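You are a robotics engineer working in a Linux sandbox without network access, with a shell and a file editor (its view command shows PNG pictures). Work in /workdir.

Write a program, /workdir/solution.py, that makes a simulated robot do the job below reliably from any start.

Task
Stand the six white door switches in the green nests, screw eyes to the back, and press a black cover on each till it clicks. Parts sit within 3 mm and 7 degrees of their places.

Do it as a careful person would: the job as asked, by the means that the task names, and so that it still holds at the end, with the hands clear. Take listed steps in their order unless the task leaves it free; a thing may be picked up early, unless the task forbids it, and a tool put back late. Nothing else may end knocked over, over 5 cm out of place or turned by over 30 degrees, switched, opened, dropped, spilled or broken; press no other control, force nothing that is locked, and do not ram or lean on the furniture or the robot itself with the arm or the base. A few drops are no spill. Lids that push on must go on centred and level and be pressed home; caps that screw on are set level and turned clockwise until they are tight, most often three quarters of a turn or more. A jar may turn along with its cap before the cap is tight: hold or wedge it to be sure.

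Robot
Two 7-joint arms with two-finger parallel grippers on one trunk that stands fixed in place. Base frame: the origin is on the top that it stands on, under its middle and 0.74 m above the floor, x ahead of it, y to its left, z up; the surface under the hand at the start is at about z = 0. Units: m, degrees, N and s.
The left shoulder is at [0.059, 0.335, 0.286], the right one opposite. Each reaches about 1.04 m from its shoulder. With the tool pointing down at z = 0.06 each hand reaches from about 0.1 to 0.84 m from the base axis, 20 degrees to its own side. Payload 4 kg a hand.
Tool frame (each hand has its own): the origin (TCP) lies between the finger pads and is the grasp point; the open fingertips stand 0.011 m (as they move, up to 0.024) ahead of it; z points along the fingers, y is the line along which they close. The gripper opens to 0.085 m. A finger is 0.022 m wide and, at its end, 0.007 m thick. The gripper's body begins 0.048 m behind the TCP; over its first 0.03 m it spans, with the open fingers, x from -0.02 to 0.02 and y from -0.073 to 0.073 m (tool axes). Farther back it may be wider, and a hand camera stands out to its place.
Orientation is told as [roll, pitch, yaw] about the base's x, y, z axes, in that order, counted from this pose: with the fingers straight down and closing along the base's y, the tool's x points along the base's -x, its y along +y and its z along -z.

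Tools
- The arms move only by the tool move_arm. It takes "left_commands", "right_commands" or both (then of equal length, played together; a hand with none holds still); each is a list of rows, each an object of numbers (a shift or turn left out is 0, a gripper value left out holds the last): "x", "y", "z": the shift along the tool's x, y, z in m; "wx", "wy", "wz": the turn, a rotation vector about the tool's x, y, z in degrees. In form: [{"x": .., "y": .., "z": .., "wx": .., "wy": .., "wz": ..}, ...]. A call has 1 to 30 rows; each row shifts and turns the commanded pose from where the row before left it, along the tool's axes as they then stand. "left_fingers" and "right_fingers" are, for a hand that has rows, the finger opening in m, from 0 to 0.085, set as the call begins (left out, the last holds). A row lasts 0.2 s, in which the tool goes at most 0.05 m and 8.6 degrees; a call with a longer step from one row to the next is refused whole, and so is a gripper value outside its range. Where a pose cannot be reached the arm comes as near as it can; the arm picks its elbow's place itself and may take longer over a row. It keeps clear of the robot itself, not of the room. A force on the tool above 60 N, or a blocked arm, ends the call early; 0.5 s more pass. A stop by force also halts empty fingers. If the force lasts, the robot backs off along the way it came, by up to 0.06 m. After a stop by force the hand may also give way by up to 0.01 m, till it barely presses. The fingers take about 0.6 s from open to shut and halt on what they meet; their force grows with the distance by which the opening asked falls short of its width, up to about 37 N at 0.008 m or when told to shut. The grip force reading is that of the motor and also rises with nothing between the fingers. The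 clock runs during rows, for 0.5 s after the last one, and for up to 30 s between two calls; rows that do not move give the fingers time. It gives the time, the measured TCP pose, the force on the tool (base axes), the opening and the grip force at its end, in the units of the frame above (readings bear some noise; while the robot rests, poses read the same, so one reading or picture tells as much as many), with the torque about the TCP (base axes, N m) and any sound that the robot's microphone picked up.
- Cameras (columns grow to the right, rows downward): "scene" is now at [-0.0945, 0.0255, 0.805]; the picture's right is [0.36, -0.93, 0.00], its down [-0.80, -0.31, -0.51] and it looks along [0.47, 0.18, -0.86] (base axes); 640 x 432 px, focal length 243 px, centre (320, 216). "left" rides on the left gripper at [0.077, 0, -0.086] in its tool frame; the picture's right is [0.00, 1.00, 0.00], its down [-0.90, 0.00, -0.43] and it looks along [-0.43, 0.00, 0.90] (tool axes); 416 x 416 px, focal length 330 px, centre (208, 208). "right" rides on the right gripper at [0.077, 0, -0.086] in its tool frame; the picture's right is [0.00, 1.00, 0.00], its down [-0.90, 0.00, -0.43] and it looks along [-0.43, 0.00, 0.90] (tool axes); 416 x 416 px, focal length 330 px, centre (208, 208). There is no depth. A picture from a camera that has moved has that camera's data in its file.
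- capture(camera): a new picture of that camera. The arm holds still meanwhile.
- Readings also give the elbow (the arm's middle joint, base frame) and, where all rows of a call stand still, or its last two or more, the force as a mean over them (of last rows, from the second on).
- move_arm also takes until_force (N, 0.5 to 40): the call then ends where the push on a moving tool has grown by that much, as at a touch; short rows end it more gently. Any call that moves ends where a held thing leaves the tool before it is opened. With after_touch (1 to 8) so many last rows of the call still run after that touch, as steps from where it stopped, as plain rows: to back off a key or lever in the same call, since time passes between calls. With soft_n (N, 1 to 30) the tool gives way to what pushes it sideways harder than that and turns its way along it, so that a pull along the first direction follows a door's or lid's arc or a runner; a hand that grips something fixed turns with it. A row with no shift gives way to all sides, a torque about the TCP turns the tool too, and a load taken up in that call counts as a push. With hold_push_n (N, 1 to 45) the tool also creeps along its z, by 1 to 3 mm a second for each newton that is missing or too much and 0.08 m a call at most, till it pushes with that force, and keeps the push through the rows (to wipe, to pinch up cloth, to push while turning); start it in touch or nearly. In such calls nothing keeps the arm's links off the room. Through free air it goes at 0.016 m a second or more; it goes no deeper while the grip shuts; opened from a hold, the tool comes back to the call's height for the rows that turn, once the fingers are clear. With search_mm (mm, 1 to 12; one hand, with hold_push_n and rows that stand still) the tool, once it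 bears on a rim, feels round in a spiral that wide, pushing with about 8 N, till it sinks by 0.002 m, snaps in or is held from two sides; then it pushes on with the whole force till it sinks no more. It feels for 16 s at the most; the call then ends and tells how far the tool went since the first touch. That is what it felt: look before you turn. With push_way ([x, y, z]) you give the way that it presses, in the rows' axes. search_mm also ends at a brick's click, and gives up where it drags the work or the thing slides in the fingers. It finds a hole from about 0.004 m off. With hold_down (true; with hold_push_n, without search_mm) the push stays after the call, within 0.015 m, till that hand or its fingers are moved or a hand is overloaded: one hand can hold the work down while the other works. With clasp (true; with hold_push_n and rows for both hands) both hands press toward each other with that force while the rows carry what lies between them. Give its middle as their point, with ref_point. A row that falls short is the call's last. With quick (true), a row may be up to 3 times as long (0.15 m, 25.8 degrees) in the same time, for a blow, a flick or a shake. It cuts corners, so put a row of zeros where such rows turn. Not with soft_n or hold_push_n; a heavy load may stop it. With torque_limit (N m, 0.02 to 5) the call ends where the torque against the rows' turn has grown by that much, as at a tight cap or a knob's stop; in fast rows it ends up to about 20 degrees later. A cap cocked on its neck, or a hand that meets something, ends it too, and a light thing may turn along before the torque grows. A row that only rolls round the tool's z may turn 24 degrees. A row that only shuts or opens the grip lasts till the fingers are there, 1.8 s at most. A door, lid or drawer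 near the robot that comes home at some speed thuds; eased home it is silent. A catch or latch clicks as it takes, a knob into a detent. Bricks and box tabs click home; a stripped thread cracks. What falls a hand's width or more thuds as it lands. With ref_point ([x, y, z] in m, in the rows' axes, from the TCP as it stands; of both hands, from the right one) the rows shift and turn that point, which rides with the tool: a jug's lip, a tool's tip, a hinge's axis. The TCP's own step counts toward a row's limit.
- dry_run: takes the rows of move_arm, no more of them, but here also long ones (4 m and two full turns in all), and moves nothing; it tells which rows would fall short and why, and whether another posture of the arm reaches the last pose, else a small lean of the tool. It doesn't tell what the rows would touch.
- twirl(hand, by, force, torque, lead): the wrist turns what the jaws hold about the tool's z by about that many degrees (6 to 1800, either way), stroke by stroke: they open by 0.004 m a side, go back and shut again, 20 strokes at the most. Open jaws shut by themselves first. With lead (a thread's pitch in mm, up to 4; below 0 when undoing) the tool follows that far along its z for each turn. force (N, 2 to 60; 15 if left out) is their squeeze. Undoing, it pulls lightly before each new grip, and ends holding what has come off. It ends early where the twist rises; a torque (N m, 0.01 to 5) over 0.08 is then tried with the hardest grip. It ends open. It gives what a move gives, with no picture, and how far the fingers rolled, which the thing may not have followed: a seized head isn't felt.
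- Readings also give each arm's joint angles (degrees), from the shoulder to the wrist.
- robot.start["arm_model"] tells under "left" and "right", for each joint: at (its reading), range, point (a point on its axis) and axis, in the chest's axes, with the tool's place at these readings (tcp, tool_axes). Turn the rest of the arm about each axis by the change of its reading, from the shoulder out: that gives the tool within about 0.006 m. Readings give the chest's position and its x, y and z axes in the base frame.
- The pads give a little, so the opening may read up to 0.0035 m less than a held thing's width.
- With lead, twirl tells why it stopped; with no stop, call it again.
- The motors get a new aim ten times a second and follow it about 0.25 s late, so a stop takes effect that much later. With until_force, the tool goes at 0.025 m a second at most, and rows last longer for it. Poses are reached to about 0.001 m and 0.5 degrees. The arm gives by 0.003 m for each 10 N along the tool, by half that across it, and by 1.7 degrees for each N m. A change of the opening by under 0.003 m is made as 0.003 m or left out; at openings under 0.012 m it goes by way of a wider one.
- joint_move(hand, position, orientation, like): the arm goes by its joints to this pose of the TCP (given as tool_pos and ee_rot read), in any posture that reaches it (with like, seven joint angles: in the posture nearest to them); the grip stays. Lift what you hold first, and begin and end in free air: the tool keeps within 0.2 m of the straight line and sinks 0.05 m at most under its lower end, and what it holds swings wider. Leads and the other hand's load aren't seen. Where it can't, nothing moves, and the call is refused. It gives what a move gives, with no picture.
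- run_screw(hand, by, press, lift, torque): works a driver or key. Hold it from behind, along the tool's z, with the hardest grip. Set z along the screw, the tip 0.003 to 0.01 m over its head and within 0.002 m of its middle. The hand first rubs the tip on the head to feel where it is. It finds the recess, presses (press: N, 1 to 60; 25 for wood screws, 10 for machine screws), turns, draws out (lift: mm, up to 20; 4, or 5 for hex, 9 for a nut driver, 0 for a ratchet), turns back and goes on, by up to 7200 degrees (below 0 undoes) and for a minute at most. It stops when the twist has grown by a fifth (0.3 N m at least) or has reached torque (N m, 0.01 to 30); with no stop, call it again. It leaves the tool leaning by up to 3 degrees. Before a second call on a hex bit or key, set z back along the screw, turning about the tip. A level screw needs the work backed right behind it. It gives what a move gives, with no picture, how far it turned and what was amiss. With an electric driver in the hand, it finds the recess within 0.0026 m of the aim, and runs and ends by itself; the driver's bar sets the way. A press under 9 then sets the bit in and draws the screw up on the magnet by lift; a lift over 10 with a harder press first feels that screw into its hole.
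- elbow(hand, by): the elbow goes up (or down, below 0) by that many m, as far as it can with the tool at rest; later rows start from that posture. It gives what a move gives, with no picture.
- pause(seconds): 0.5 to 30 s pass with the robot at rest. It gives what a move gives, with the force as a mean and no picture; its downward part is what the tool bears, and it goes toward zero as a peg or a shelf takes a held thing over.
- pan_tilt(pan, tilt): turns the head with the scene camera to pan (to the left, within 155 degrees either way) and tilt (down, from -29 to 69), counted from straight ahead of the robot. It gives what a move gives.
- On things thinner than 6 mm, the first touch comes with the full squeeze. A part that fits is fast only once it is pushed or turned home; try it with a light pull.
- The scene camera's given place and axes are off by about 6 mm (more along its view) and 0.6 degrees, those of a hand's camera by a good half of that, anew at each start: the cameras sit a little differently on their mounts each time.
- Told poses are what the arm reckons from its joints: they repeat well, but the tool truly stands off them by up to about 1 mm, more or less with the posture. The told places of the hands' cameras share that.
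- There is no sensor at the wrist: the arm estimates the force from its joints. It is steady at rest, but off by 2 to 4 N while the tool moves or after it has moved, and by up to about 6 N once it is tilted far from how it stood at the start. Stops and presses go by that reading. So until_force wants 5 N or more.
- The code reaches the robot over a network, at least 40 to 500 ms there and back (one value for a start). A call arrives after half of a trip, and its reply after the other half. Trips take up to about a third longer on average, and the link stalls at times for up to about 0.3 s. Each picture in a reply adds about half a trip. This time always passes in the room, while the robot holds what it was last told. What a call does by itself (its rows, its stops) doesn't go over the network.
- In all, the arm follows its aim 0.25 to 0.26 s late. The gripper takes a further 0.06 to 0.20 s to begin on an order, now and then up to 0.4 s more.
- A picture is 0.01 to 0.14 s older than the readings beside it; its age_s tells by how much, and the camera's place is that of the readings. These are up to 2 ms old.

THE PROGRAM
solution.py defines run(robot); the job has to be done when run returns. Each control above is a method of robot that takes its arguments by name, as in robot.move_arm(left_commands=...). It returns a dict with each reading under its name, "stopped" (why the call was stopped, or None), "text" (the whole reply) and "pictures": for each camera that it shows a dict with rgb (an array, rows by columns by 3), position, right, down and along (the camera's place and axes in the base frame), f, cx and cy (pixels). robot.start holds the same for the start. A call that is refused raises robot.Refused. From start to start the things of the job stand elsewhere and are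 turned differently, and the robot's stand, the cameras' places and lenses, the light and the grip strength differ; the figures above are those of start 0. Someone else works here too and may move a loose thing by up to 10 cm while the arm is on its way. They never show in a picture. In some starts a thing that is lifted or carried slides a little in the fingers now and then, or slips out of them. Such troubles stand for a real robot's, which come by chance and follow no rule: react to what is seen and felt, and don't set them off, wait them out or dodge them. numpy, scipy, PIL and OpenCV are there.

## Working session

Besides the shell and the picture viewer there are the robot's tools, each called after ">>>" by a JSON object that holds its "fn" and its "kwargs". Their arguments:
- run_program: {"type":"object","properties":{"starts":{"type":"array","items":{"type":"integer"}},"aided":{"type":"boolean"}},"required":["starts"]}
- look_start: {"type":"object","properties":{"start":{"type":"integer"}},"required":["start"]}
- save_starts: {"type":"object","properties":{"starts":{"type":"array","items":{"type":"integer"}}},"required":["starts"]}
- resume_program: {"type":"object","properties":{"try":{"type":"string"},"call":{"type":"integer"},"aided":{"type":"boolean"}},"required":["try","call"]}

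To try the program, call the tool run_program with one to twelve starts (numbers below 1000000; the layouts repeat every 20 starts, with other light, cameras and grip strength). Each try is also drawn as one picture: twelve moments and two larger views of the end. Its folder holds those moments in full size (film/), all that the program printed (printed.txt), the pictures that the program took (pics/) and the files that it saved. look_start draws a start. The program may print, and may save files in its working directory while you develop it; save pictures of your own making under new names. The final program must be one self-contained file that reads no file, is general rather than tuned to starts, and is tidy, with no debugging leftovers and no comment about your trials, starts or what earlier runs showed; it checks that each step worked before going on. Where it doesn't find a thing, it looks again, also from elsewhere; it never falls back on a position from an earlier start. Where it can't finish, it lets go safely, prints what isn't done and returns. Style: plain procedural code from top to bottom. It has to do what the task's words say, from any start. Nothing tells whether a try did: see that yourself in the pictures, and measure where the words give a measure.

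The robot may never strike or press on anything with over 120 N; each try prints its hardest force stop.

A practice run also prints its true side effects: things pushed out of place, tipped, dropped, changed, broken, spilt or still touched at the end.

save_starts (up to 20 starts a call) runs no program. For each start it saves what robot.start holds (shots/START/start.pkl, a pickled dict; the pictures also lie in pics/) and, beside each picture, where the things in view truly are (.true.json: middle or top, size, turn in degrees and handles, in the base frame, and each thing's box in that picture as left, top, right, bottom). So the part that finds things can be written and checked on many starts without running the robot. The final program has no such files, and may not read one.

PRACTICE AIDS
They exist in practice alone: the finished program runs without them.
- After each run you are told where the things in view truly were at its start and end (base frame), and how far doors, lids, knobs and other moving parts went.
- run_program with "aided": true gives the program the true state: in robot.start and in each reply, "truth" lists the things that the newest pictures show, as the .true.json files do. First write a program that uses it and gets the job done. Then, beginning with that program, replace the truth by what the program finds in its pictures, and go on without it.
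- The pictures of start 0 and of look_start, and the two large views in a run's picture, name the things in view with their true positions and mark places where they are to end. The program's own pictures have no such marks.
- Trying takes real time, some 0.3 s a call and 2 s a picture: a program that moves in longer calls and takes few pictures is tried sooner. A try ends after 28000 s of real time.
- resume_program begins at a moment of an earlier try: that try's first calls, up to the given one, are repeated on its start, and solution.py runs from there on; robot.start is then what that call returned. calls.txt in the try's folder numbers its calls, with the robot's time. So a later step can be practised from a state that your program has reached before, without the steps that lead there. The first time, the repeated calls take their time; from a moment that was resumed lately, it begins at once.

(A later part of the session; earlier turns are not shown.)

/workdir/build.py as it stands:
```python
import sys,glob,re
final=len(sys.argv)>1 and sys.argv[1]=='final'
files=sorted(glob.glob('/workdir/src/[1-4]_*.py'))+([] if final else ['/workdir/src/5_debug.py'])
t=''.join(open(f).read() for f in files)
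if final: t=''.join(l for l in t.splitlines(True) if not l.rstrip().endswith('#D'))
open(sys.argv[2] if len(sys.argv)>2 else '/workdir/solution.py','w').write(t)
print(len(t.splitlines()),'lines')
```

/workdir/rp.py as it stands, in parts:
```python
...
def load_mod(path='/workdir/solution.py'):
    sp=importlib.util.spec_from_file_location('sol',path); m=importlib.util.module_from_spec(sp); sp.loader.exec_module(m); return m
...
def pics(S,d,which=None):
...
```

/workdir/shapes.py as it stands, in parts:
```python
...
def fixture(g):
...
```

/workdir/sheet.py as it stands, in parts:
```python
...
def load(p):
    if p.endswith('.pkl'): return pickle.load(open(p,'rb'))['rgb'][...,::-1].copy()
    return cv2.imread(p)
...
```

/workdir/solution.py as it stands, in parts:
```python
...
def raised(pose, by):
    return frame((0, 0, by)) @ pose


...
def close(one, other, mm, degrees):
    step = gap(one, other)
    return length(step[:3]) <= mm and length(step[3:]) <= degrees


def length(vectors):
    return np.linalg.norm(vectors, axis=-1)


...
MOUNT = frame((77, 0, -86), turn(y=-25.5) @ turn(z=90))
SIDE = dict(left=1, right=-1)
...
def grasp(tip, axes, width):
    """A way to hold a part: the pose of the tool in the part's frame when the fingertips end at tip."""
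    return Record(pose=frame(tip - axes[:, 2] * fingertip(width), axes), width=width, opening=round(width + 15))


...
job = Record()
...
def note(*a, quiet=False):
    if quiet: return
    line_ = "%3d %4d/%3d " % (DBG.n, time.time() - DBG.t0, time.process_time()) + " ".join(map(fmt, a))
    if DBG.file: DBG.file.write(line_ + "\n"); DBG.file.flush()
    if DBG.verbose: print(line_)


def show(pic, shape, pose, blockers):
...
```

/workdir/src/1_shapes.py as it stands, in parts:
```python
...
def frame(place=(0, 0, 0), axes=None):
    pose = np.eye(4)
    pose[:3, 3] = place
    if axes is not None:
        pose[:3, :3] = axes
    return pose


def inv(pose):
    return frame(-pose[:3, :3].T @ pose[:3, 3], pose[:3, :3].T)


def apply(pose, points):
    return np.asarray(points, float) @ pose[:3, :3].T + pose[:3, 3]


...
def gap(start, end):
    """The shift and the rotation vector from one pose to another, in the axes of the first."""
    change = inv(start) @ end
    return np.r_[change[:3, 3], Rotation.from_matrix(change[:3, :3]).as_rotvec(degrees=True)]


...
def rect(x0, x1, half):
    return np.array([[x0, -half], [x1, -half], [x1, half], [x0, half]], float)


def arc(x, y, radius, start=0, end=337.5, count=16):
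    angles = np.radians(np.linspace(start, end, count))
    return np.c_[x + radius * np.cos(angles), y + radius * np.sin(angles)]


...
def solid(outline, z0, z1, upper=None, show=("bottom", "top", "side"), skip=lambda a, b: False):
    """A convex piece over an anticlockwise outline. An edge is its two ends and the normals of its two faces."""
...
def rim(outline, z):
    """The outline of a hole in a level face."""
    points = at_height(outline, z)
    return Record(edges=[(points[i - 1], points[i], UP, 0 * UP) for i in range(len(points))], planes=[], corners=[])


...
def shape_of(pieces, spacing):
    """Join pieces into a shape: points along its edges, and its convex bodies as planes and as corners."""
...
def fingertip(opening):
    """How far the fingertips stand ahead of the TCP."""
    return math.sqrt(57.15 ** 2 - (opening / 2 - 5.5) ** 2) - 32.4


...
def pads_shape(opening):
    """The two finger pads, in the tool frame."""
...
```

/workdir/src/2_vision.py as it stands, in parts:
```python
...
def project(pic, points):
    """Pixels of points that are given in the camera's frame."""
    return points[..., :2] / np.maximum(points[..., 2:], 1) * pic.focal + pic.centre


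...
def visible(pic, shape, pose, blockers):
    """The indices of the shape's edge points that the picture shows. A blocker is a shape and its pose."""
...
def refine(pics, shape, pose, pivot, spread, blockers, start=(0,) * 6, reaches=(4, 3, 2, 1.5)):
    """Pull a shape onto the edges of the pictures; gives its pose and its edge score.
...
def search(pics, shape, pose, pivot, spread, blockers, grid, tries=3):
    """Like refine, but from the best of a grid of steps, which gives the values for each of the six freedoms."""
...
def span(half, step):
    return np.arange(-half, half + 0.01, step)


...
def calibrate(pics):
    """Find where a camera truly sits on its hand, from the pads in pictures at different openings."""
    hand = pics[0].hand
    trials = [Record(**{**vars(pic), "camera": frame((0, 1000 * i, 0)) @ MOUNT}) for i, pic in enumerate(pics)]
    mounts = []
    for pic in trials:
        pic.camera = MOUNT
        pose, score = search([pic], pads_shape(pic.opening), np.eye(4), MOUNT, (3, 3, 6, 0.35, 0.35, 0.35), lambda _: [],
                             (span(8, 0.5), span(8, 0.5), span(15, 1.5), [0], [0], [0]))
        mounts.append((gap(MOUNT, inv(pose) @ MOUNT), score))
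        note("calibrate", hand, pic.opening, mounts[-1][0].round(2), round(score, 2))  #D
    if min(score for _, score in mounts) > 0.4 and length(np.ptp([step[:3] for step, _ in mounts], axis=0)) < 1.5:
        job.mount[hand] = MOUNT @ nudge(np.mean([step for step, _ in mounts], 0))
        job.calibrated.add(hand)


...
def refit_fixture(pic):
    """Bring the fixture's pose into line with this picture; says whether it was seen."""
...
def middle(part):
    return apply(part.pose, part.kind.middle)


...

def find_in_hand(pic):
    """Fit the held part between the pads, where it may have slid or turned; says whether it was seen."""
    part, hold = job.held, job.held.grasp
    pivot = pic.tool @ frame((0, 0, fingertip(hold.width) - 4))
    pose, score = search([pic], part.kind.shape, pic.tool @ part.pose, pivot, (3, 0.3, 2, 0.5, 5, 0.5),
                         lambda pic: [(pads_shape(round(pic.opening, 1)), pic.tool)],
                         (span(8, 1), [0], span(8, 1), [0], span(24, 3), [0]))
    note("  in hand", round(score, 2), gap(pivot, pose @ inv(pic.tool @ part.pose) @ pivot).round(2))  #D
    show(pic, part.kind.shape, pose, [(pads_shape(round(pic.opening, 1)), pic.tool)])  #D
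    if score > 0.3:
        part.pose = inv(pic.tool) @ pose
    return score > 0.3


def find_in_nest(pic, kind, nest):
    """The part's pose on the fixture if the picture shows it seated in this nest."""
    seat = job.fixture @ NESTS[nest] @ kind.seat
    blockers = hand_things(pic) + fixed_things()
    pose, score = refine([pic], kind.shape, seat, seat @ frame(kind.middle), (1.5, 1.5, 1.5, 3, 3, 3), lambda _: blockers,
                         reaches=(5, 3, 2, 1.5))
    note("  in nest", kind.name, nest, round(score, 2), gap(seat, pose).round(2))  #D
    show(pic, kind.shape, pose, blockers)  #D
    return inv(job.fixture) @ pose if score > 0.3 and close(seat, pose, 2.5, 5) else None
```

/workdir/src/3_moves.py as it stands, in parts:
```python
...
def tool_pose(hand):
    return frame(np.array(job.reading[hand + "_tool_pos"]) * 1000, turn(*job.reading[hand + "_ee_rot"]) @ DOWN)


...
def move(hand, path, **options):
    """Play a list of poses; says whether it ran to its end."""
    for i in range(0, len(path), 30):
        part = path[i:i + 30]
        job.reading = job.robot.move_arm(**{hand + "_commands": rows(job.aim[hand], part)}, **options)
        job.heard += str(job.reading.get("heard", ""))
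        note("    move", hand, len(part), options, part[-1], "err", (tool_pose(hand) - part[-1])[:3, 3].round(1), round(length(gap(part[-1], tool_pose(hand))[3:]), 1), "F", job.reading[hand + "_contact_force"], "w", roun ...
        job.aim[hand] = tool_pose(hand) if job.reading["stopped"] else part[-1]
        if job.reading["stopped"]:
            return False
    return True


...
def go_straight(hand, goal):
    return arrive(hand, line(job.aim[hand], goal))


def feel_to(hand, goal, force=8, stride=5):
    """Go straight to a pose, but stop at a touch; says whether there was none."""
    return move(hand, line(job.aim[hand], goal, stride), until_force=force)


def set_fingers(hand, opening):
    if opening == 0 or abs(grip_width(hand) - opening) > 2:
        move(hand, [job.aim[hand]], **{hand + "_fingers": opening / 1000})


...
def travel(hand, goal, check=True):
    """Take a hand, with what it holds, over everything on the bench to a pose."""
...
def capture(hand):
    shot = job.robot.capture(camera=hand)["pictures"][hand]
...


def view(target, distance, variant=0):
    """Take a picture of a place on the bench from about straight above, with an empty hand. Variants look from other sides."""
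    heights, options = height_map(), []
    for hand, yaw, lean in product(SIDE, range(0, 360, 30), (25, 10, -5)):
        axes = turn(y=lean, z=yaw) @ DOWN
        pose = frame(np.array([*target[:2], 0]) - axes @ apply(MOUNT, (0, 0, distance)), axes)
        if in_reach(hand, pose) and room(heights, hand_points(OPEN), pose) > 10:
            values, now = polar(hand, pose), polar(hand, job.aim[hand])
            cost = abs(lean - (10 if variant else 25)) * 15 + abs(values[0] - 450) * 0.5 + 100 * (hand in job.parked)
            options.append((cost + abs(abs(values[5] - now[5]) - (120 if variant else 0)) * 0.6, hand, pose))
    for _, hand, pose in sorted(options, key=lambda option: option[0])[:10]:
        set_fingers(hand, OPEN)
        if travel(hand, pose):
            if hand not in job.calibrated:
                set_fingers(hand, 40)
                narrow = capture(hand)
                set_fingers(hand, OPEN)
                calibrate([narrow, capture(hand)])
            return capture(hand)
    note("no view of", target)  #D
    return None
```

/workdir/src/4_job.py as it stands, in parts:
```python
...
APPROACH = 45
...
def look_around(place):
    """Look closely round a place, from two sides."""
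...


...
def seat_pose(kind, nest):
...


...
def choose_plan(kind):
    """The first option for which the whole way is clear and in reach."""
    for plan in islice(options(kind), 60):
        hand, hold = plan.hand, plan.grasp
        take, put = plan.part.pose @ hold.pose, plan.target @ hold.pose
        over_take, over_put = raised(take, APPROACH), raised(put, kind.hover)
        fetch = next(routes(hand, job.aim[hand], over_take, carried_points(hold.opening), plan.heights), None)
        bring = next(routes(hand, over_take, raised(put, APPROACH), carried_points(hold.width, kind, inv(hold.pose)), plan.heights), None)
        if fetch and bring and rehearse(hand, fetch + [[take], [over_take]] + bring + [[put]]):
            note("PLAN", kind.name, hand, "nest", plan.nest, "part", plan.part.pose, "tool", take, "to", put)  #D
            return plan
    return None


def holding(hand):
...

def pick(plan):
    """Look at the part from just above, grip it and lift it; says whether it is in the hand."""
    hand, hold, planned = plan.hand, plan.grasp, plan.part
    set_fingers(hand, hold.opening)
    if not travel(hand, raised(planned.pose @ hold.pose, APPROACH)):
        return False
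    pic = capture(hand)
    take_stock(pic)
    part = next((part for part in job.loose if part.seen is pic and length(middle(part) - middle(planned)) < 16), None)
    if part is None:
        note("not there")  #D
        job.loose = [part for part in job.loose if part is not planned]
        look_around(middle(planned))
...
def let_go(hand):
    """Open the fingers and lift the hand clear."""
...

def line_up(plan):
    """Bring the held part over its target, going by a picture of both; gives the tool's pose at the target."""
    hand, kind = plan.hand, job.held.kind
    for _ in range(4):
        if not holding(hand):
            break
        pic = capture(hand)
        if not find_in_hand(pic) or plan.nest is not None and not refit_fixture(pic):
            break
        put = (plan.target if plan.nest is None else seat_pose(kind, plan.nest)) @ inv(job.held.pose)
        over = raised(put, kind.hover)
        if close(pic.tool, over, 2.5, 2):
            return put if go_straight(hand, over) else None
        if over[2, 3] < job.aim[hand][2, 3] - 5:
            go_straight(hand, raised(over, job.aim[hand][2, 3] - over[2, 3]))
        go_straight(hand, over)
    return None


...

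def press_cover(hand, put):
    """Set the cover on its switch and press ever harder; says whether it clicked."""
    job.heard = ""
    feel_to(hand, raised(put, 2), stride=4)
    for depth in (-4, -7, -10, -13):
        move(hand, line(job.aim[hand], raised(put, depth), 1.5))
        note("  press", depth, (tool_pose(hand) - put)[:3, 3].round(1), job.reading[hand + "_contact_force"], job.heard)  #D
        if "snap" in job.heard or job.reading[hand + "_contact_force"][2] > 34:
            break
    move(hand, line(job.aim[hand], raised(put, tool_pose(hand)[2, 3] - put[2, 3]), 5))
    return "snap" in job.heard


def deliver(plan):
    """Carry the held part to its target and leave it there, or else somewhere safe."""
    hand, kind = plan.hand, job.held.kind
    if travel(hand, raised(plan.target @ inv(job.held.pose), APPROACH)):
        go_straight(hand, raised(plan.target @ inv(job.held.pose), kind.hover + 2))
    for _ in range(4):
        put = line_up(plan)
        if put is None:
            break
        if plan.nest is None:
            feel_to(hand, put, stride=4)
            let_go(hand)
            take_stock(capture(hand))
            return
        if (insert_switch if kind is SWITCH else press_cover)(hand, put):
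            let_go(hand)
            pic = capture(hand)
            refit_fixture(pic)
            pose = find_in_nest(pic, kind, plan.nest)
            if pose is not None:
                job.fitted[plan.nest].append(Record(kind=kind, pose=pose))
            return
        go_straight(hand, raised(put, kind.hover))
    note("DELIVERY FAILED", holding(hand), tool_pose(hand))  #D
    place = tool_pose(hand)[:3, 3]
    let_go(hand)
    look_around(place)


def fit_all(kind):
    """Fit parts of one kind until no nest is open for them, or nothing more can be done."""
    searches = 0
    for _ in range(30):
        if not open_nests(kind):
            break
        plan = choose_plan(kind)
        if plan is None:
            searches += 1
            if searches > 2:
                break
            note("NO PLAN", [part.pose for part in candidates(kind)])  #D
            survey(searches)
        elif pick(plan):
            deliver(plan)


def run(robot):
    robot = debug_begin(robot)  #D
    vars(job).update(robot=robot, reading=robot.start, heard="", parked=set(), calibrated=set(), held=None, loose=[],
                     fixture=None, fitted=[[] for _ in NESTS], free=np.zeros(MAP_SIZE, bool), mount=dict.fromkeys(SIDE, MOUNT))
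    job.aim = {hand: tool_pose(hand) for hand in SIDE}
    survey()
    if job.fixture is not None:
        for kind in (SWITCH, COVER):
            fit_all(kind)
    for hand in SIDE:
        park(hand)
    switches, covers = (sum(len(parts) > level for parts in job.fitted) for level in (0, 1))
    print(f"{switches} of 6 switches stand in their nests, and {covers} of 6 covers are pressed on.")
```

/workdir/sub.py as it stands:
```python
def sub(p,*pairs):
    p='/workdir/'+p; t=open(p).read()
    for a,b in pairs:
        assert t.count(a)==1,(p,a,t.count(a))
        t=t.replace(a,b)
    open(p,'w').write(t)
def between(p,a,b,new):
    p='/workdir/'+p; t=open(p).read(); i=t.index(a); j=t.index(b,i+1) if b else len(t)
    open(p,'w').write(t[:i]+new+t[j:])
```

```bash
cd /workdir; cat > t_hand.py <<'E'
import pickle,glob,sys
from rp import *
S=load_mod(); S.show=lambda *a:None
np.set_printoptions(suppress=True,linewidth=200)
ds=[x for f in sorted(glob.glob('/tmp/ds_*.pkl')) for x in pickle.load(open(f,'rb'))]
for x in ds:
    if x['run'].endswith('7') and x['n']>110 or x['run'].endswith('6') and x['n']>60: continue
    pic=S.Record(**x['pic']); kind=S.SWITCH if x['kind']=='switch' else S.COVER
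    pivot=pic.tool@S.frame((0,0,S.fingertip(x['width'])-4)); p0=pic.tool@x['first']
    bl=lambda pic:[(S.pads_shape(round(pic.opening,1)),pic.tool)]
    g=lambda p:S.gap(pivot,p@S.inv(p0)@pivot)[[0,2,4]].round(1)
    a=S.refine([pic],kind.shape,p0,pivot,(0.3,0.3,0.3,0.5,0.5,0.5),bl,reaches=(2,1.5,1.5))
    b=S.refine([pic],kind.shape,p0,pivot,(3,0.3,2,0.5,5,0.5),bl,reaches=(2,1.5,1.5))
    c=S.search([pic],kind.shape,p0,pivot,(3,0.3,2,0.5,5,0.5),bl,(S.span(8,1),[0],S.span(8,1),[0],S.span(24,3),[0]))
    print(x['run'][-1],x['n'],x['kind'],pic.hand,*['| %.2f %s'%(s,g(p)) for p,s in (a,b,c)], 'sat %.2f'%((x['pic']['rgb'][230:310,180:230].min(2)>x['pic']['rgb'].max()*0.9).mean()))
E
python3 t_hand.py
```

```text
3 59 switch right | 0.63 [-0.2 -0.2 -0.1] | 0.63 [-0.  -0.4 -0.6] | 0.65 [-0.1 -0.5 -0.1] sat 0.03
3 61 switch right | 0.63 [-0.2 -0.1 -0.1] | 0.63 [ 0.  -0.4 -0.6] | 0.65 [-0.  -0.6 -0.1] sat 0.07
3 78 switch right | 0.73 [0.1 0.1 0. ] | 0.72 [ 0.3 -0.1 -0.1] | 0.77 [ 0.5 -0.2 -0.6] sat 0.10
3 95 switch right | 0.74 [ 0.2  0.2 -0.3] | 0.75 [ 0.1  0.4 -0.4] | 0.75 [ 0.6 -0.2 -1.6] sat 0.04
3 112 switch right | 0.71 [-0.3 -0.2 -0.3] | 0.72 [-0.1 -0.5 -0.8] | 0.73 [-0.3 -0.6 -0.2] sat 0.08
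3 114 switch right | 0.71 [-0.2 -0.2 -0.2] | 0.72 [-0.1 -0.6 -0.7] | 0.74 [-0.1 -0.7 -0.3] sat 0.05
3 131 switch right | 0.74 [ 0.1  0.1 -0.2] | 0.75 [-0.   0.4 -0.3] | 0.77 [ 0.1  0.1 -0.5] sat 0.01
3 150 switch right | 0.76 [-0.1 -0.1 -0. ] | 0.76 [ 0.1 -0.4 -0.3] | 0.77 [ 0.  -0.4 -0.1] sat 0.10
3 152 switch right | 0.75 [-0.1 -0.1 -0. ] | 0.75 [ 0.3 -0.6 -0.3] | 0.77 [ 0.1 -0.5 -0.2] sat 0.10
3 172 cover left | 0.58 [ 0.  -0.   0.3] | 0.60 [ 0.5 -0.7  1. ] | 0.60 [ 0.5 -0.8  1.1] sat 0.00
3 199 cover right | 0.48 [-0.2 -0.1  0.1] | 0.51 [-0.5  0.3  0.8] | 0.62 [ 0.  -1.3  0.1] sat 0.00
3 201 cover right | 0.48 [-0.2 -0.1  0.1] | 0.52 [-0.5  0.2  0.5] | 0.61 [ 0.1 -1.3  0.2] sat 0.00
3 222 cover right | 0.61 [-0.  -0.   0.2] | 0.63 [ 0.2 -0.4  0.6] | 0.64 [ 0.5 -0.9  0.9] sat 0.00
3 224 cover right | 0.60 [-0.1 -0.   0.2] | 0.61 [ 0.2 -0.4  0.6] | 0.63 [ 0.7 -1.4  1.6] sat 0.00
3 246 cover right | 0.65 [-0.1 -0.2 -0.2] | 0.68 [-0.1 -0.4 -0.7] | 0.68 [-0.1 -0.4 -0.8] sat 0.00
3 267 cover right | 0.51 [-0.2 -0.2  0. ] | 0.63 [ 0.1 -1.   0.1] | 0.68 [ 0.3 -1.5  0.2] sat 0.00
3 269 cover right | 0.52 [-0.2 -0.2  0. ] | 0.51 [ 0.1 -0.6  1.3] | 0.66 [ 0.1 -1.3 -0.3] sat 0.00
3 291 cover right | 0.61 [-0.  -0.1 -0.3] | 0.62 [-0.1 -0.  -0.6] | 0.64 [ 0.4 -1.1  0.7] sat 0.00
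5 39 switch left | 0.52 [ 0.   0.  -0.2] | 0.64 [-0.9  1.5 -1.6] | 0.67 [-1.9  1.9  2.7] sat 0.01
5 41 switch left | 0.54 [ 0.1  0.1 -0.3] | 0.63 [-0.9  1.5 -1.7] | 0.66 [-2.3  2.7  3.1] sat 0.01
5 58 switch left | 0.61 [-0.1  0.  -0.2] | 0.63 [-0.3  0.5 -0.5] | 0.66 [-2.   2.8  3.8] sat 0.01
5 60 switch left | 0.61 [-0.1 -0.  -0.2] | 0.61 [-0.2  0.2 -0.4] | 0.65 [-1.9  2.7  3.7] sat 0.01
5 77 switch left | 0.61 [-0.2 -0.2 -0.3] | 0.63 [ 0.1 -0.7 -0.5] | 0.63 [ 0.1 -0.7 -0.5] sat 0.08
5 79 switch left | 0.57 [-0.1 -0.2 -0.1] | 0.61 [ 0.3 -0.9 -0.4] | 0.61 [ 0.3 -1.3  0.1] sat 0.05
5 96 switch left | 0.70 [ 0.  -0.   0.1] | 0.70 [ 0.2 -0.3  0. ] | 0.70 [ 0.2 -0.4 -0. ] sat 0.07
5 155 cover left | 0.58 [-0.  -0.2 -0.4] | 0.62 [ 0.4 -0.9  0. ] | 0.66 [ 0.8 -1.9  1.2] sat 0.00
5 288 cover left | 0.62 [-0.1 -0.1 -0.2] | 0.62 [-0.2 -0.1 -0.5] | 0.71 [ 0.6 -1.6 -0.1] sat 0.00
5 290 cover left | 0.62 [-0.1 -0.2 -0.2] | 0.66 [ 0.2 -0.8 -0.2] | 0.68 [ 0.4 -1.3 -0.1] sat 0.00
6 37 switch left | 0.75 [-0.3 -0.1 -0.1] | 0.76 [-0.7  0.5 -0.1] | 0.76 [-0.7  0.5 -0. ] sat 0.00
6 54 switch left | 0.76 [-0.2  0.  -0.2] | 0.78 [-0.6  0.6 -0.4] | 0.79 [-0.7  0.7 -0.6] sat 0.00
7 37 switch left | 0.65 [-0.1 -0.1 -0.5] | 0.69 [ 0.1 -0.4 -1.1] | 0.72 [-0.2 -0.7  0.1] sat 0.16
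7 55 switch left | 0.69 [-0.1 -0.1  0.1] | 0.70 [-0.1 -0.1  0.3] | 0.72 [ 0.3 -0.7 -0.2] sat 0.18
7 57 switch left | 0.69 [-0.  -0.   0.2] | 0.70 [-0.1 -0.   0.5] | 0.72 [ 0.3 -0.8 -0.1] sat 0.16
7 74 switch left | 0.70 [-0.2 -0.2  0. ] | 0.71 [-0.3 -0.2  0. ] | 0.71 [-0.3 -0.1  0.1] sat 0.19
7 76 switch left | 0.71 [-0.2 -0.2 -0. ] | 0.68 [ 0.1 -0.4 -0.5] | 0.73 [-0.1 -0.4  0.3] sat 0.19
7 93 switch left | 0.56 [-0.2 -0.1 -0.1] | 0.57 [-0.2 -0.1 -0.6] | 0.64 [-2.   1.6 -1.1] sat 0.19
7 95 switch left | 0.57 [-0.2 -0.1 -0. ] | 0.58 [ 0.  -0.4 -0.6] | 0.66 [-1.8  1.3 -1.1] sat 0.22
7 99 switch left | 0.56 [-0.2 -0.1 -0.1] | 0.56 [-0.  -0.3 -0.5] | 0.66 [-1.9  1.4 -1.1] sat 0.19
7 103 switch left | 0.55 [-0.1 -0.1 -0.2] | 0.58 [ 0.1 -0.5 -0.7] | 0.66 [-2.2  1.6 -0.5] sat 0.19
7 107 switch left | 0.55 [-0.1 -0.1 -0.2] | 0.58 [ 0.2 -0.8 -0.7] | 0.66 [-0.6 -0.2 -0.1] sat 0.19
```

```bash
cd /workdir; cat > t_hand2.py <<'E'
import pickle,glob,sys
from rp import *
S=load_mod(); S.show=lambda *a:None
ds=[x for f in sorted(glob.glob('/tmp/ds_*.pkl')) for x in pickle.load(open(f,'rb'))]
ims=[]
def crop(pic,shape,poses,bl,k=7,box=(165,185,245,335)):
    x0,y0,x1,y1=box
    im=cv2.resize((255*np.clip(pic.rgb[y0:y1,x0:x1,::-1]/pic.rgb.max(),0,1)).astype(np.uint8),None,fx=k,fy=k,interpolation=cv2.INTER_CUBIC)
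    for pose,col in zip(poses,[(0,0,255),(0,200,0)]):
        i=S.visible(pic,shape,pose,bl)
        for u,v in (S.project(pic,S.apply(S.inv(pic.camera)@pose,shape.points[i]))+0.5-(x0,y0))*k: cv2.circle(im,(int(u),int(v)),1,col,-1)
    return im
for key in sys.argv[1:]:
    r,n=key.split(':')
    x=[x for x in ds if x['run'].endswith(r) and x['n']==int(n)][0]
    pic=S.Record(**x['pic']); kind=S.SWITCH if x['kind']=='switch' else S.COVER
    pivot=pic.tool@S.frame((0,0,S.fingertip(x['width'])-4)); p0=pic.tool@x['first']
    bl=lambda pic:[(S.pads_shape(round(pic.opening,1)),pic.tool)]
    c=S.search([pic],kind.shape,p0,pivot,(3,0.3,2,0.5,5,0.5),bl,(S.span(8,1),[0],S.span(8,1),[0],S.span(24,3),[0]))
    ims.append(crop(pic,kind.shape,[p0,c[0]],bl(pic)))
cv2.imwrite('v/a.png',np.hstack(ims))
E
python3 t_hand2.py 5:39 5:58 7:93
```

```text
(no output)
```

View /workdir/v/a.png

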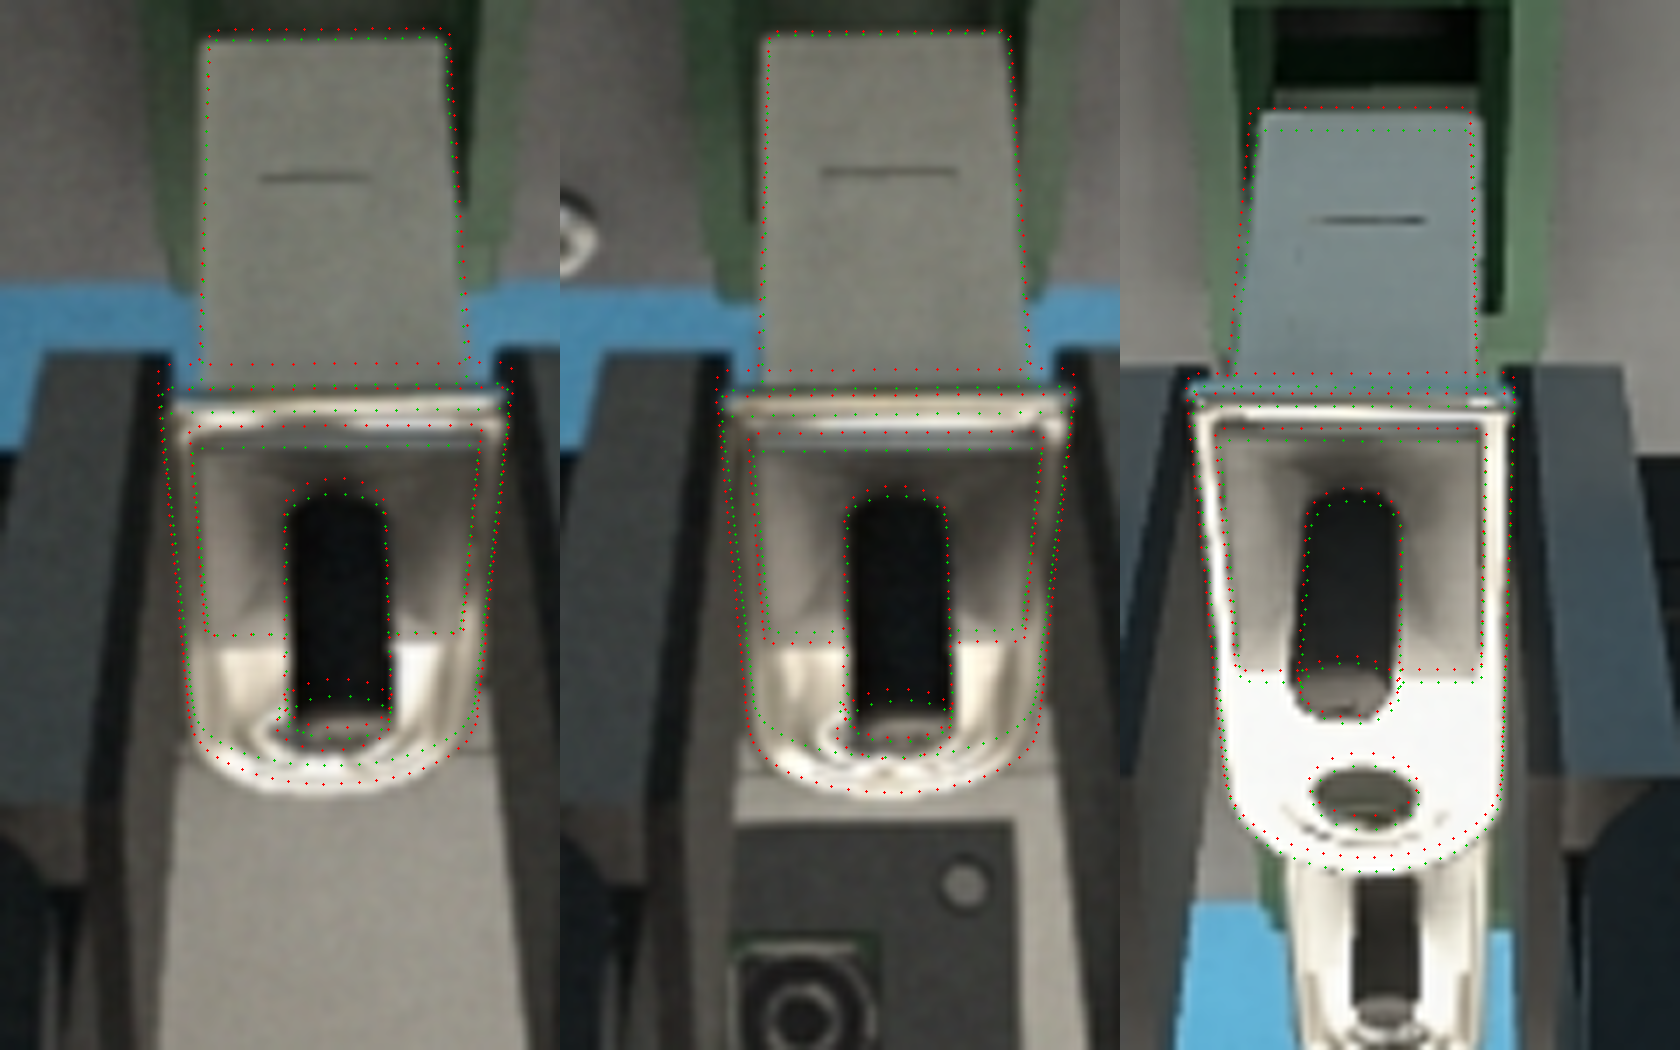

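```bash
cd /workdir; cat > t_hand3.py <<'E'
import pickle,glob,sys
from rp import *
S=load_mod(); S.show=lambda *a:None
globals().update({k:getattr(S,k) for k in 'solid rect arc rim shape_of'.split()})
np.set_printoptions(suppress=True,linewidth=200)
ds=[x for f in sorted(glob.glob('/tmp/ds_*.pkl')) for x in pickle.load(open(f,'rb'))]
def sw(eye,near,plat,dense):
    flange = np.r_[[[-13.2, -8.7]], arc(21.9, 0, 8.7, -90, 90, 13), [[-13.2, 8.7]]]
    P=[ solid(rect(-11.5, 0.9, 6.8), 0, 24.5, show=["bottom"]*dense+["side"], skip=lambda a, b: a[0] > 0 and b[2] > 20),
        solid(rect(0.88, 0.9, 6.8), 0, 6.5, show=["side"], skip=lambda a, b: a[0] < 0.89),
        solid(rect(0.9, 3.8, 6.8), 8.2, 24.5, show=[]),
        solid(rect(3.8, 11.5, 6.8), 6.5, 24.5, show=["bottom", "side"], skip=lambda a, b: a[0] < 4 and b[2] > 20),
        solid(flange, 24.5, 26, skip=lambda a,b: not near and max(a[0],b[0])<-13),
        solid(rect(-11.9, 8.9, 7.2), 26, 27.3, show=["top"]*plat),
        solid(arc(-4.6, 0, 2.6), 27.3, 38.5)]+[rim(arc(22.4, 0, 3.5), 26)]*eye
    return shape_of(P,1.0)
V=[sw(1,1,1,1),sw(0,0,0,1),sw(0,0,0,3),sw(1,0,0,3)]
res=[]
for x in ds:
    if x['kind']!='switch' or x['run'].endswith('7') and x['n']>110 or x['run'].endswith('6') and x['n']>60: continue
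    pic=S.Record(**x['pic'])
    pivot=pic.tool@S.frame((0,0,S.fingertip(x['width'])-4)); p0=pic.tool@x['first']
    bl=lambda pic:[(S.pads_shape(round(pic.opening,1)),pic.tool)]
    g=lambda p:S.gap(pivot,p@S.inv(p0)@pivot)[[0,2,4]].round(1)
    r=[S.search([pic],v,p0,pivot,(3,0.3,2,0.5,5,0.5),bl,(S.span(8,1),[0],S.span(8,1),[0],S.span(24,3),[0])) for v in V]
    res.append([g(p) for p,s in r])
    print(x['run'][-1],x['n'],*['| %.2f %s'%(s,g(p)) for p,s in r])
print(np.mean(res,0).round(2)); print(np.std(res,0).round(2))
E
python3 t_hand3.py
```

```text
3 59 | 0.65 [-0.1 -0.5 -0.1] | 0.58 [-0.7  0.5  0.5] | 0.67 [-0.1  1.5 -3.8] | 0.66 [ 0.1  1.  -3.4]
3 61 | 0.65 [-0.  -0.6 -0.1] | 0.62 [-1.   1.   1.1] | 0.66 [-0.  1. -3.] | 0.66 [ 0.2  0.8 -3.2]
3 78 | 0.77 [ 0.5 -0.2 -0.6] | 0.73 [ 0.5 -0.5 -0.5] | 0.76 [ 0.5 -0.4 -0.4] | 0.77 [ 0.6 -0.5 -0.5]
3 95 | 0.75 [ 0.6 -0.2 -1.6] | 0.81 [-0.6  1.8  0.3] | 0.79 [ 0.5 -0.1 -1.4] | 0.80 [ 0.8 -0.5 -1.7]
3 112 | 0.73 [-0.3 -0.6 -0.2] | 0.74 [-0.1 -0.7 -0.6] | 0.77 [-0.1 -0.7 -0.6] | 0.77 [-0.1 -0.6 -0.6]
3 114 | 0.74 [-0.1 -0.7 -0.3] | 0.74 [ 0.  -0.8 -0.6] | 0.77 [ 0.  -0.8 -0.6] | 0.77 [ 0.  -0.8 -0.5]
3 131 | 0.77 [ 0.1  0.1 -0.5] | 0.83 [-0.9  1.9  0.8] | 0.80 [ 0.6  1.3 -4.5] | 0.79 [ 0.6  1.3 -4.5]
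3 150 | 0.77 [ 0.  -0.4 -0.1] | 0.77 [ 0.  -0.3 -0.1] | 0.79 [ 0.1 -0.4 -0. ] | 0.79 [ 0.1 -0.5 -0.2]
3 152 | 0.77 [ 0.1 -0.5 -0.2] | 0.76 [ 0.3 -0.8 -0.3] | 0.78 [ 0.4 -0.8 -0.1] | 0.78 [ 0.4 -0.9 -0.2]
5 39 | 0.67 [-1.9  1.9  2.7] | 0.69 [-1.9  2.1  2.3] | 0.73 [-0.8  1.3 -1.8] | 0.72 [-0.8  1.4 -1.7]
5 41 | 0.62 [-0.8 -0.2  1.1] | 0.66 [-0.8  1.3 -1.8] | 0.72 [-2.2  2.2  3.2] | 0.70 [-0.9  1.4 -1.7]
5 58 | 0.67 [-1.9  2.9  2.9] | 0.69 [-1.7  2.3  3.2] | 0.73 [-1.7  2.3  3.1] | 0.71 [-0.4  1.1 -1.3]
5 60 | 0.62 [-0.2  0.2 -0.4] | 0.67 [-0.3  1.2 -2. ] | 0.71 [-0.3  1.2 -2. ] | 0.70 [-0.3  1.  -1.5]
5 77 | 0.63 [ 0.1 -0.7 -0.5] | 0.64 [ 0.2 -1.2  0.2] | 0.68 [ 0.2 -1.2  0.2] | 0.69 [ 0.1 -1.1  0.2]
5 79 | 0.61 [ 0.3 -1.3  0.1] | 0.62 [ 0.4 -1.4  0.2] | 0.66 [ 0.4 -1.5  0.2] | 0.68 [ 0.3 -1.4  0.2]
5 96 | 0.70 [ 0.2 -0.4 -0. ] | 0.73 [-0.   0.1  0.2] | 0.75 [0.  0.1 0.2] | 0.72 [ 0.4 -0.6 -0.2]
6 37 | 0.76 [-0.7  0.5 -0. ] | 0.84 [-1.6  1.6  1.8] | 0.85 [-1.5  1.4  1.6] | 0.81 [-0.2  1.4 -3.5]
6 54 | 0.79 [-0.7  0.7 -0.6] | 0.79 [-1.4  1.5  0.9] | 0.82 [-1.5  1.6  1.4] | 0.78 [-0.7  0.6 -0.4]
7 37 | 0.72 [-0.2 -0.7  0.1] | 0.70 [-0.3 -0.2 -0.5] | 0.73 [-0.3 -0.2 -0.5] | 0.73 [-0.3 -0.2 -0.5]
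7 55 | 0.72 [ 0.3 -0.7 -0.2] | 0.73 [-0.8  1.3  1. ] | 0.77 [-1.   1.7  0.9] | 0.74 [ 0.5  2.  -5.3]
7 57 | 0.72 [ 0.3 -0.8 -0.1] | 0.77 [-1.2  1.8  1.9] | 0.78 [-1.   1.8  1.2] | 0.72 [ 0.5  0.  -2.2]
7 74 | 0.71 [-0.3 -0.1  0.1] | 0.69 [-0.3 -0.1 -0.2] | 0.70 [-0.3 -0.  -0.1] | 0.70 [-0.2 -0.  -0.3]
7 76 | 0.73 [-0.1 -0.4  0.3] | 0.70 [-0.  -0.3 -0.2] | 0.73 [-0.2  1.4 -2.8] | 0.73 [-0.1  1.3 -2.7]
7 93 | 0.64 [-2.   1.6 -1.1] | 0.68 [-1.2  1.8  0.5] | 0.73 [ 0.2  1.8 -5.4] | 0.71 [ 0.2  1.7 -5.4]
7 95 | 0.66 [-1.8  1.3 -1.1] | 0.67 [-1.2  1.7  0.6] | 0.74 [ 0.3  1.6 -5.4] | 0.73 [ 0.3  1.2 -4.7]
7 99 | 0.66 [-1.9  1.4 -1.1] | 0.70 [-1.1  1.6  0.6] | 0.75 [ 0.4  1.8 -5.9] | 0.73 [ 0.4  1.5 -5.6]
7 103 | 0.66 [-2.2  1.6 -0.5] | 0.67 [-1.4  2.1  1. ] | 0.72 [ 0.2  1.6 -4.8] | 0.71 [ 0.3  1.3 -5. ]
7 107 | 0.66 [-0.6 -0.2 -0.1] | 0.67 [-1.4  1.9  1.1] | 0.73 [ 0.2  1.4 -4.4] | 0.73 [ 0.2  1.2 -4.2]
[[-0.48  0.11 -0.08]
 [-0.66  0.76  0.41]
 [-0.25  0.75 -1.27]
 [ 0.07  0.47 -2.16]]
[[0.84 0.99 0.94]
 [0.68 1.15 1.1 ]
 [0.73 1.11 2.53]
 [0.42 0.99 1.92]]
```

```bash
cd /workdir; python3 - <<'E'
from sub import *
between('src/2_vision.py','def find_in_hand','def find_in_nest','''def find_in_hand(pic):
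    """The pose of the held part in the tool frame, or None. It counts as having slid only if the picture clearly says so."""
    part = job.held
    pivot, blockers = pic.tool @ frame((0, 0, fingertip(part.grasp.width) - 4)), [(pads_shape(round(pic.opening, 1)), pic.tool)]
    (near, near_score), (far, far_score) = (
        search([pic], part.kind.shape, pic.tool @ part.pose, pivot, (mm, 0.3, mm, 0.5, degrees, 0.5), lambda _: blockers, grid)
        for mm, degrees, grid in ((0.4, 0.5, (span(1, 0.5), [0], span(1, 0.5), [0], [0], [0])),
                                  (3, 5, (span(12, 1), [0], span(12, 1), [0], span(36, 3), [0]))))
    note("  in hand", *[(round(s, 2), gap(pivot, p @ inv(pic.tool @ part.pose) @ pivot).round(1)) for p, s in ((near, near_score), (far, far_score))], "SLID" * (far_score > near_score + 0.1))  #D
    if far_score > near_score + 0.1:
        near, part.pose = far, inv(pic.tool) @ far
    show(pic, part.kind.shape, near, blockers)  #D
    return inv(pic.tool) @ near if max(near_score, far_score) > 0.42 else None


''')
sub('src/2_vision.py',('''    hand = pics[0].hand
    trials = [Record(**{**vars(pic), "camera": frame((0, 1000 * i, 0)) @ MOUNT}) for i, pic in enumerate(pics)]
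    mounts = []
    for pic in trials:
        pic.camera = MOUNT
''','''    hand, mounts = pics[0].hand, []
    for pic in pics:
        pic.camera = MOUNT
'''))
sub('src/3_moves.py',('''        job.aim[hand] = tool_pose(hand)
        if length(miss[:3]) > 25:
            break
''','''        job.aim[hand] = tool_pose(hand)
        if length(miss[:3]) > 25 or length(job.reading[hand + "_contact_force"]) > 10:
            break
'''),('def view(target, distance, variant=0):','def view(target, distance, variant=0, hands=tuple(SIDE)):'),('product(SIDE, range(0, 360, 30), (25','product(hands, range(0, 360, 30), (25'))
sub('src/4_job.py',('''    set_fingers(hand, hold.opening)
    if not travel(hand, raised(planned''','''    if hand not in job.calibrated:
        view(middle(planned), 400, hands=[hand])
        return False
    set_fingers(hand, hold.opening)
    if not travel(hand, raised(planned'''),('''        over_take, over_put = raised(take, APPROACH), raised(put, kind.hover)''','''        over_take = raised(take, APPROACH)'''))
between('src/4_job.py','def line_up','def press_cover','''def line_up(plan, shift):
    """Bring the held part over its target, going by a picture of both; gives the tool's pose at the target."""
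    hand, kind = plan.hand, job.held.kind
    for _ in range(4):
        if not holding(hand):
            break
        pic = capture(hand)
        held = find_in_hand(pic)
        if held is None or plan.nest is not None and not refit_fixture(pic):
            break
        put = (plan.target if plan.nest is None else seat_pose(kind, plan.nest)) @ frame(shift) @ inv(held)
        over = raised(put, kind.hover)
        settled = close(pic.tool, over, 3.5, 2)
        if not (go_straight(hand, raised(over, max(0, job.aim[hand][2, 3] - over[2, 3] - 3))) and feel_to(hand, over)):
            break
        if settled:
            return put
    return None


def insert_switch(hand, put):
    """Lower the switch into its pocket; says whether it reached the bottom."""
    feel_to(hand, raised(put, -2), stride=4)
    note("  insert", (tool_pose(hand) - put)[:3, 3].round(1), job.reading[hand + "_contact_force"])  #D
    return tool_pose(hand)[2, 3] - put[2, 3] < 3


''')
sub('src/4_job.py',('''        go_straight(hand, raised(plan.target @ inv(job.held.pose), kind.hover + 2))
    for _ in range(4):
        put = line_up(plan)
''','''        feel_to(hand, raised(plan.target @ inv(job.held.pose), kind.hover + 2))
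    for shift in (0.4, 2, -1.2, 3.4, -2.6):
        put = line_up(plan, (shift, 0, 0))
'''),('''    place = tool_pose(hand)[:3, 3]
    let_go(hand)
    look_around(place)
''','''    place = tool_pose(hand)[:3, 3]
    capture(hand)
    if holding(hand): raise SystemExit
    job.held = None
    go_straight(hand, raised(job.aim[hand], APPROACH))
    look_around(place)
    look_around(job.fixture[:3, 3])
    raise SystemExit
'''))
E
python3 build.py; sed -i 's/^    for _ in range(30):/    for _ in range(30):/' src/4_job.py; python3 - <<'E'
import re
t=open('/workdir/solution.py').read()
t=t.replace('raise SystemExit','raise Stop').replace('def run(robot):','class Stop(Exception): pass\n\ndef run(robot):\n    try: run_(robot)\n    except Stop: print("stopped early")\n\ndef run_(robot):')
open('/workdir/solution.py','w').write(t)
E
python3 -c "import solution"
```

```text
1166 lines
```

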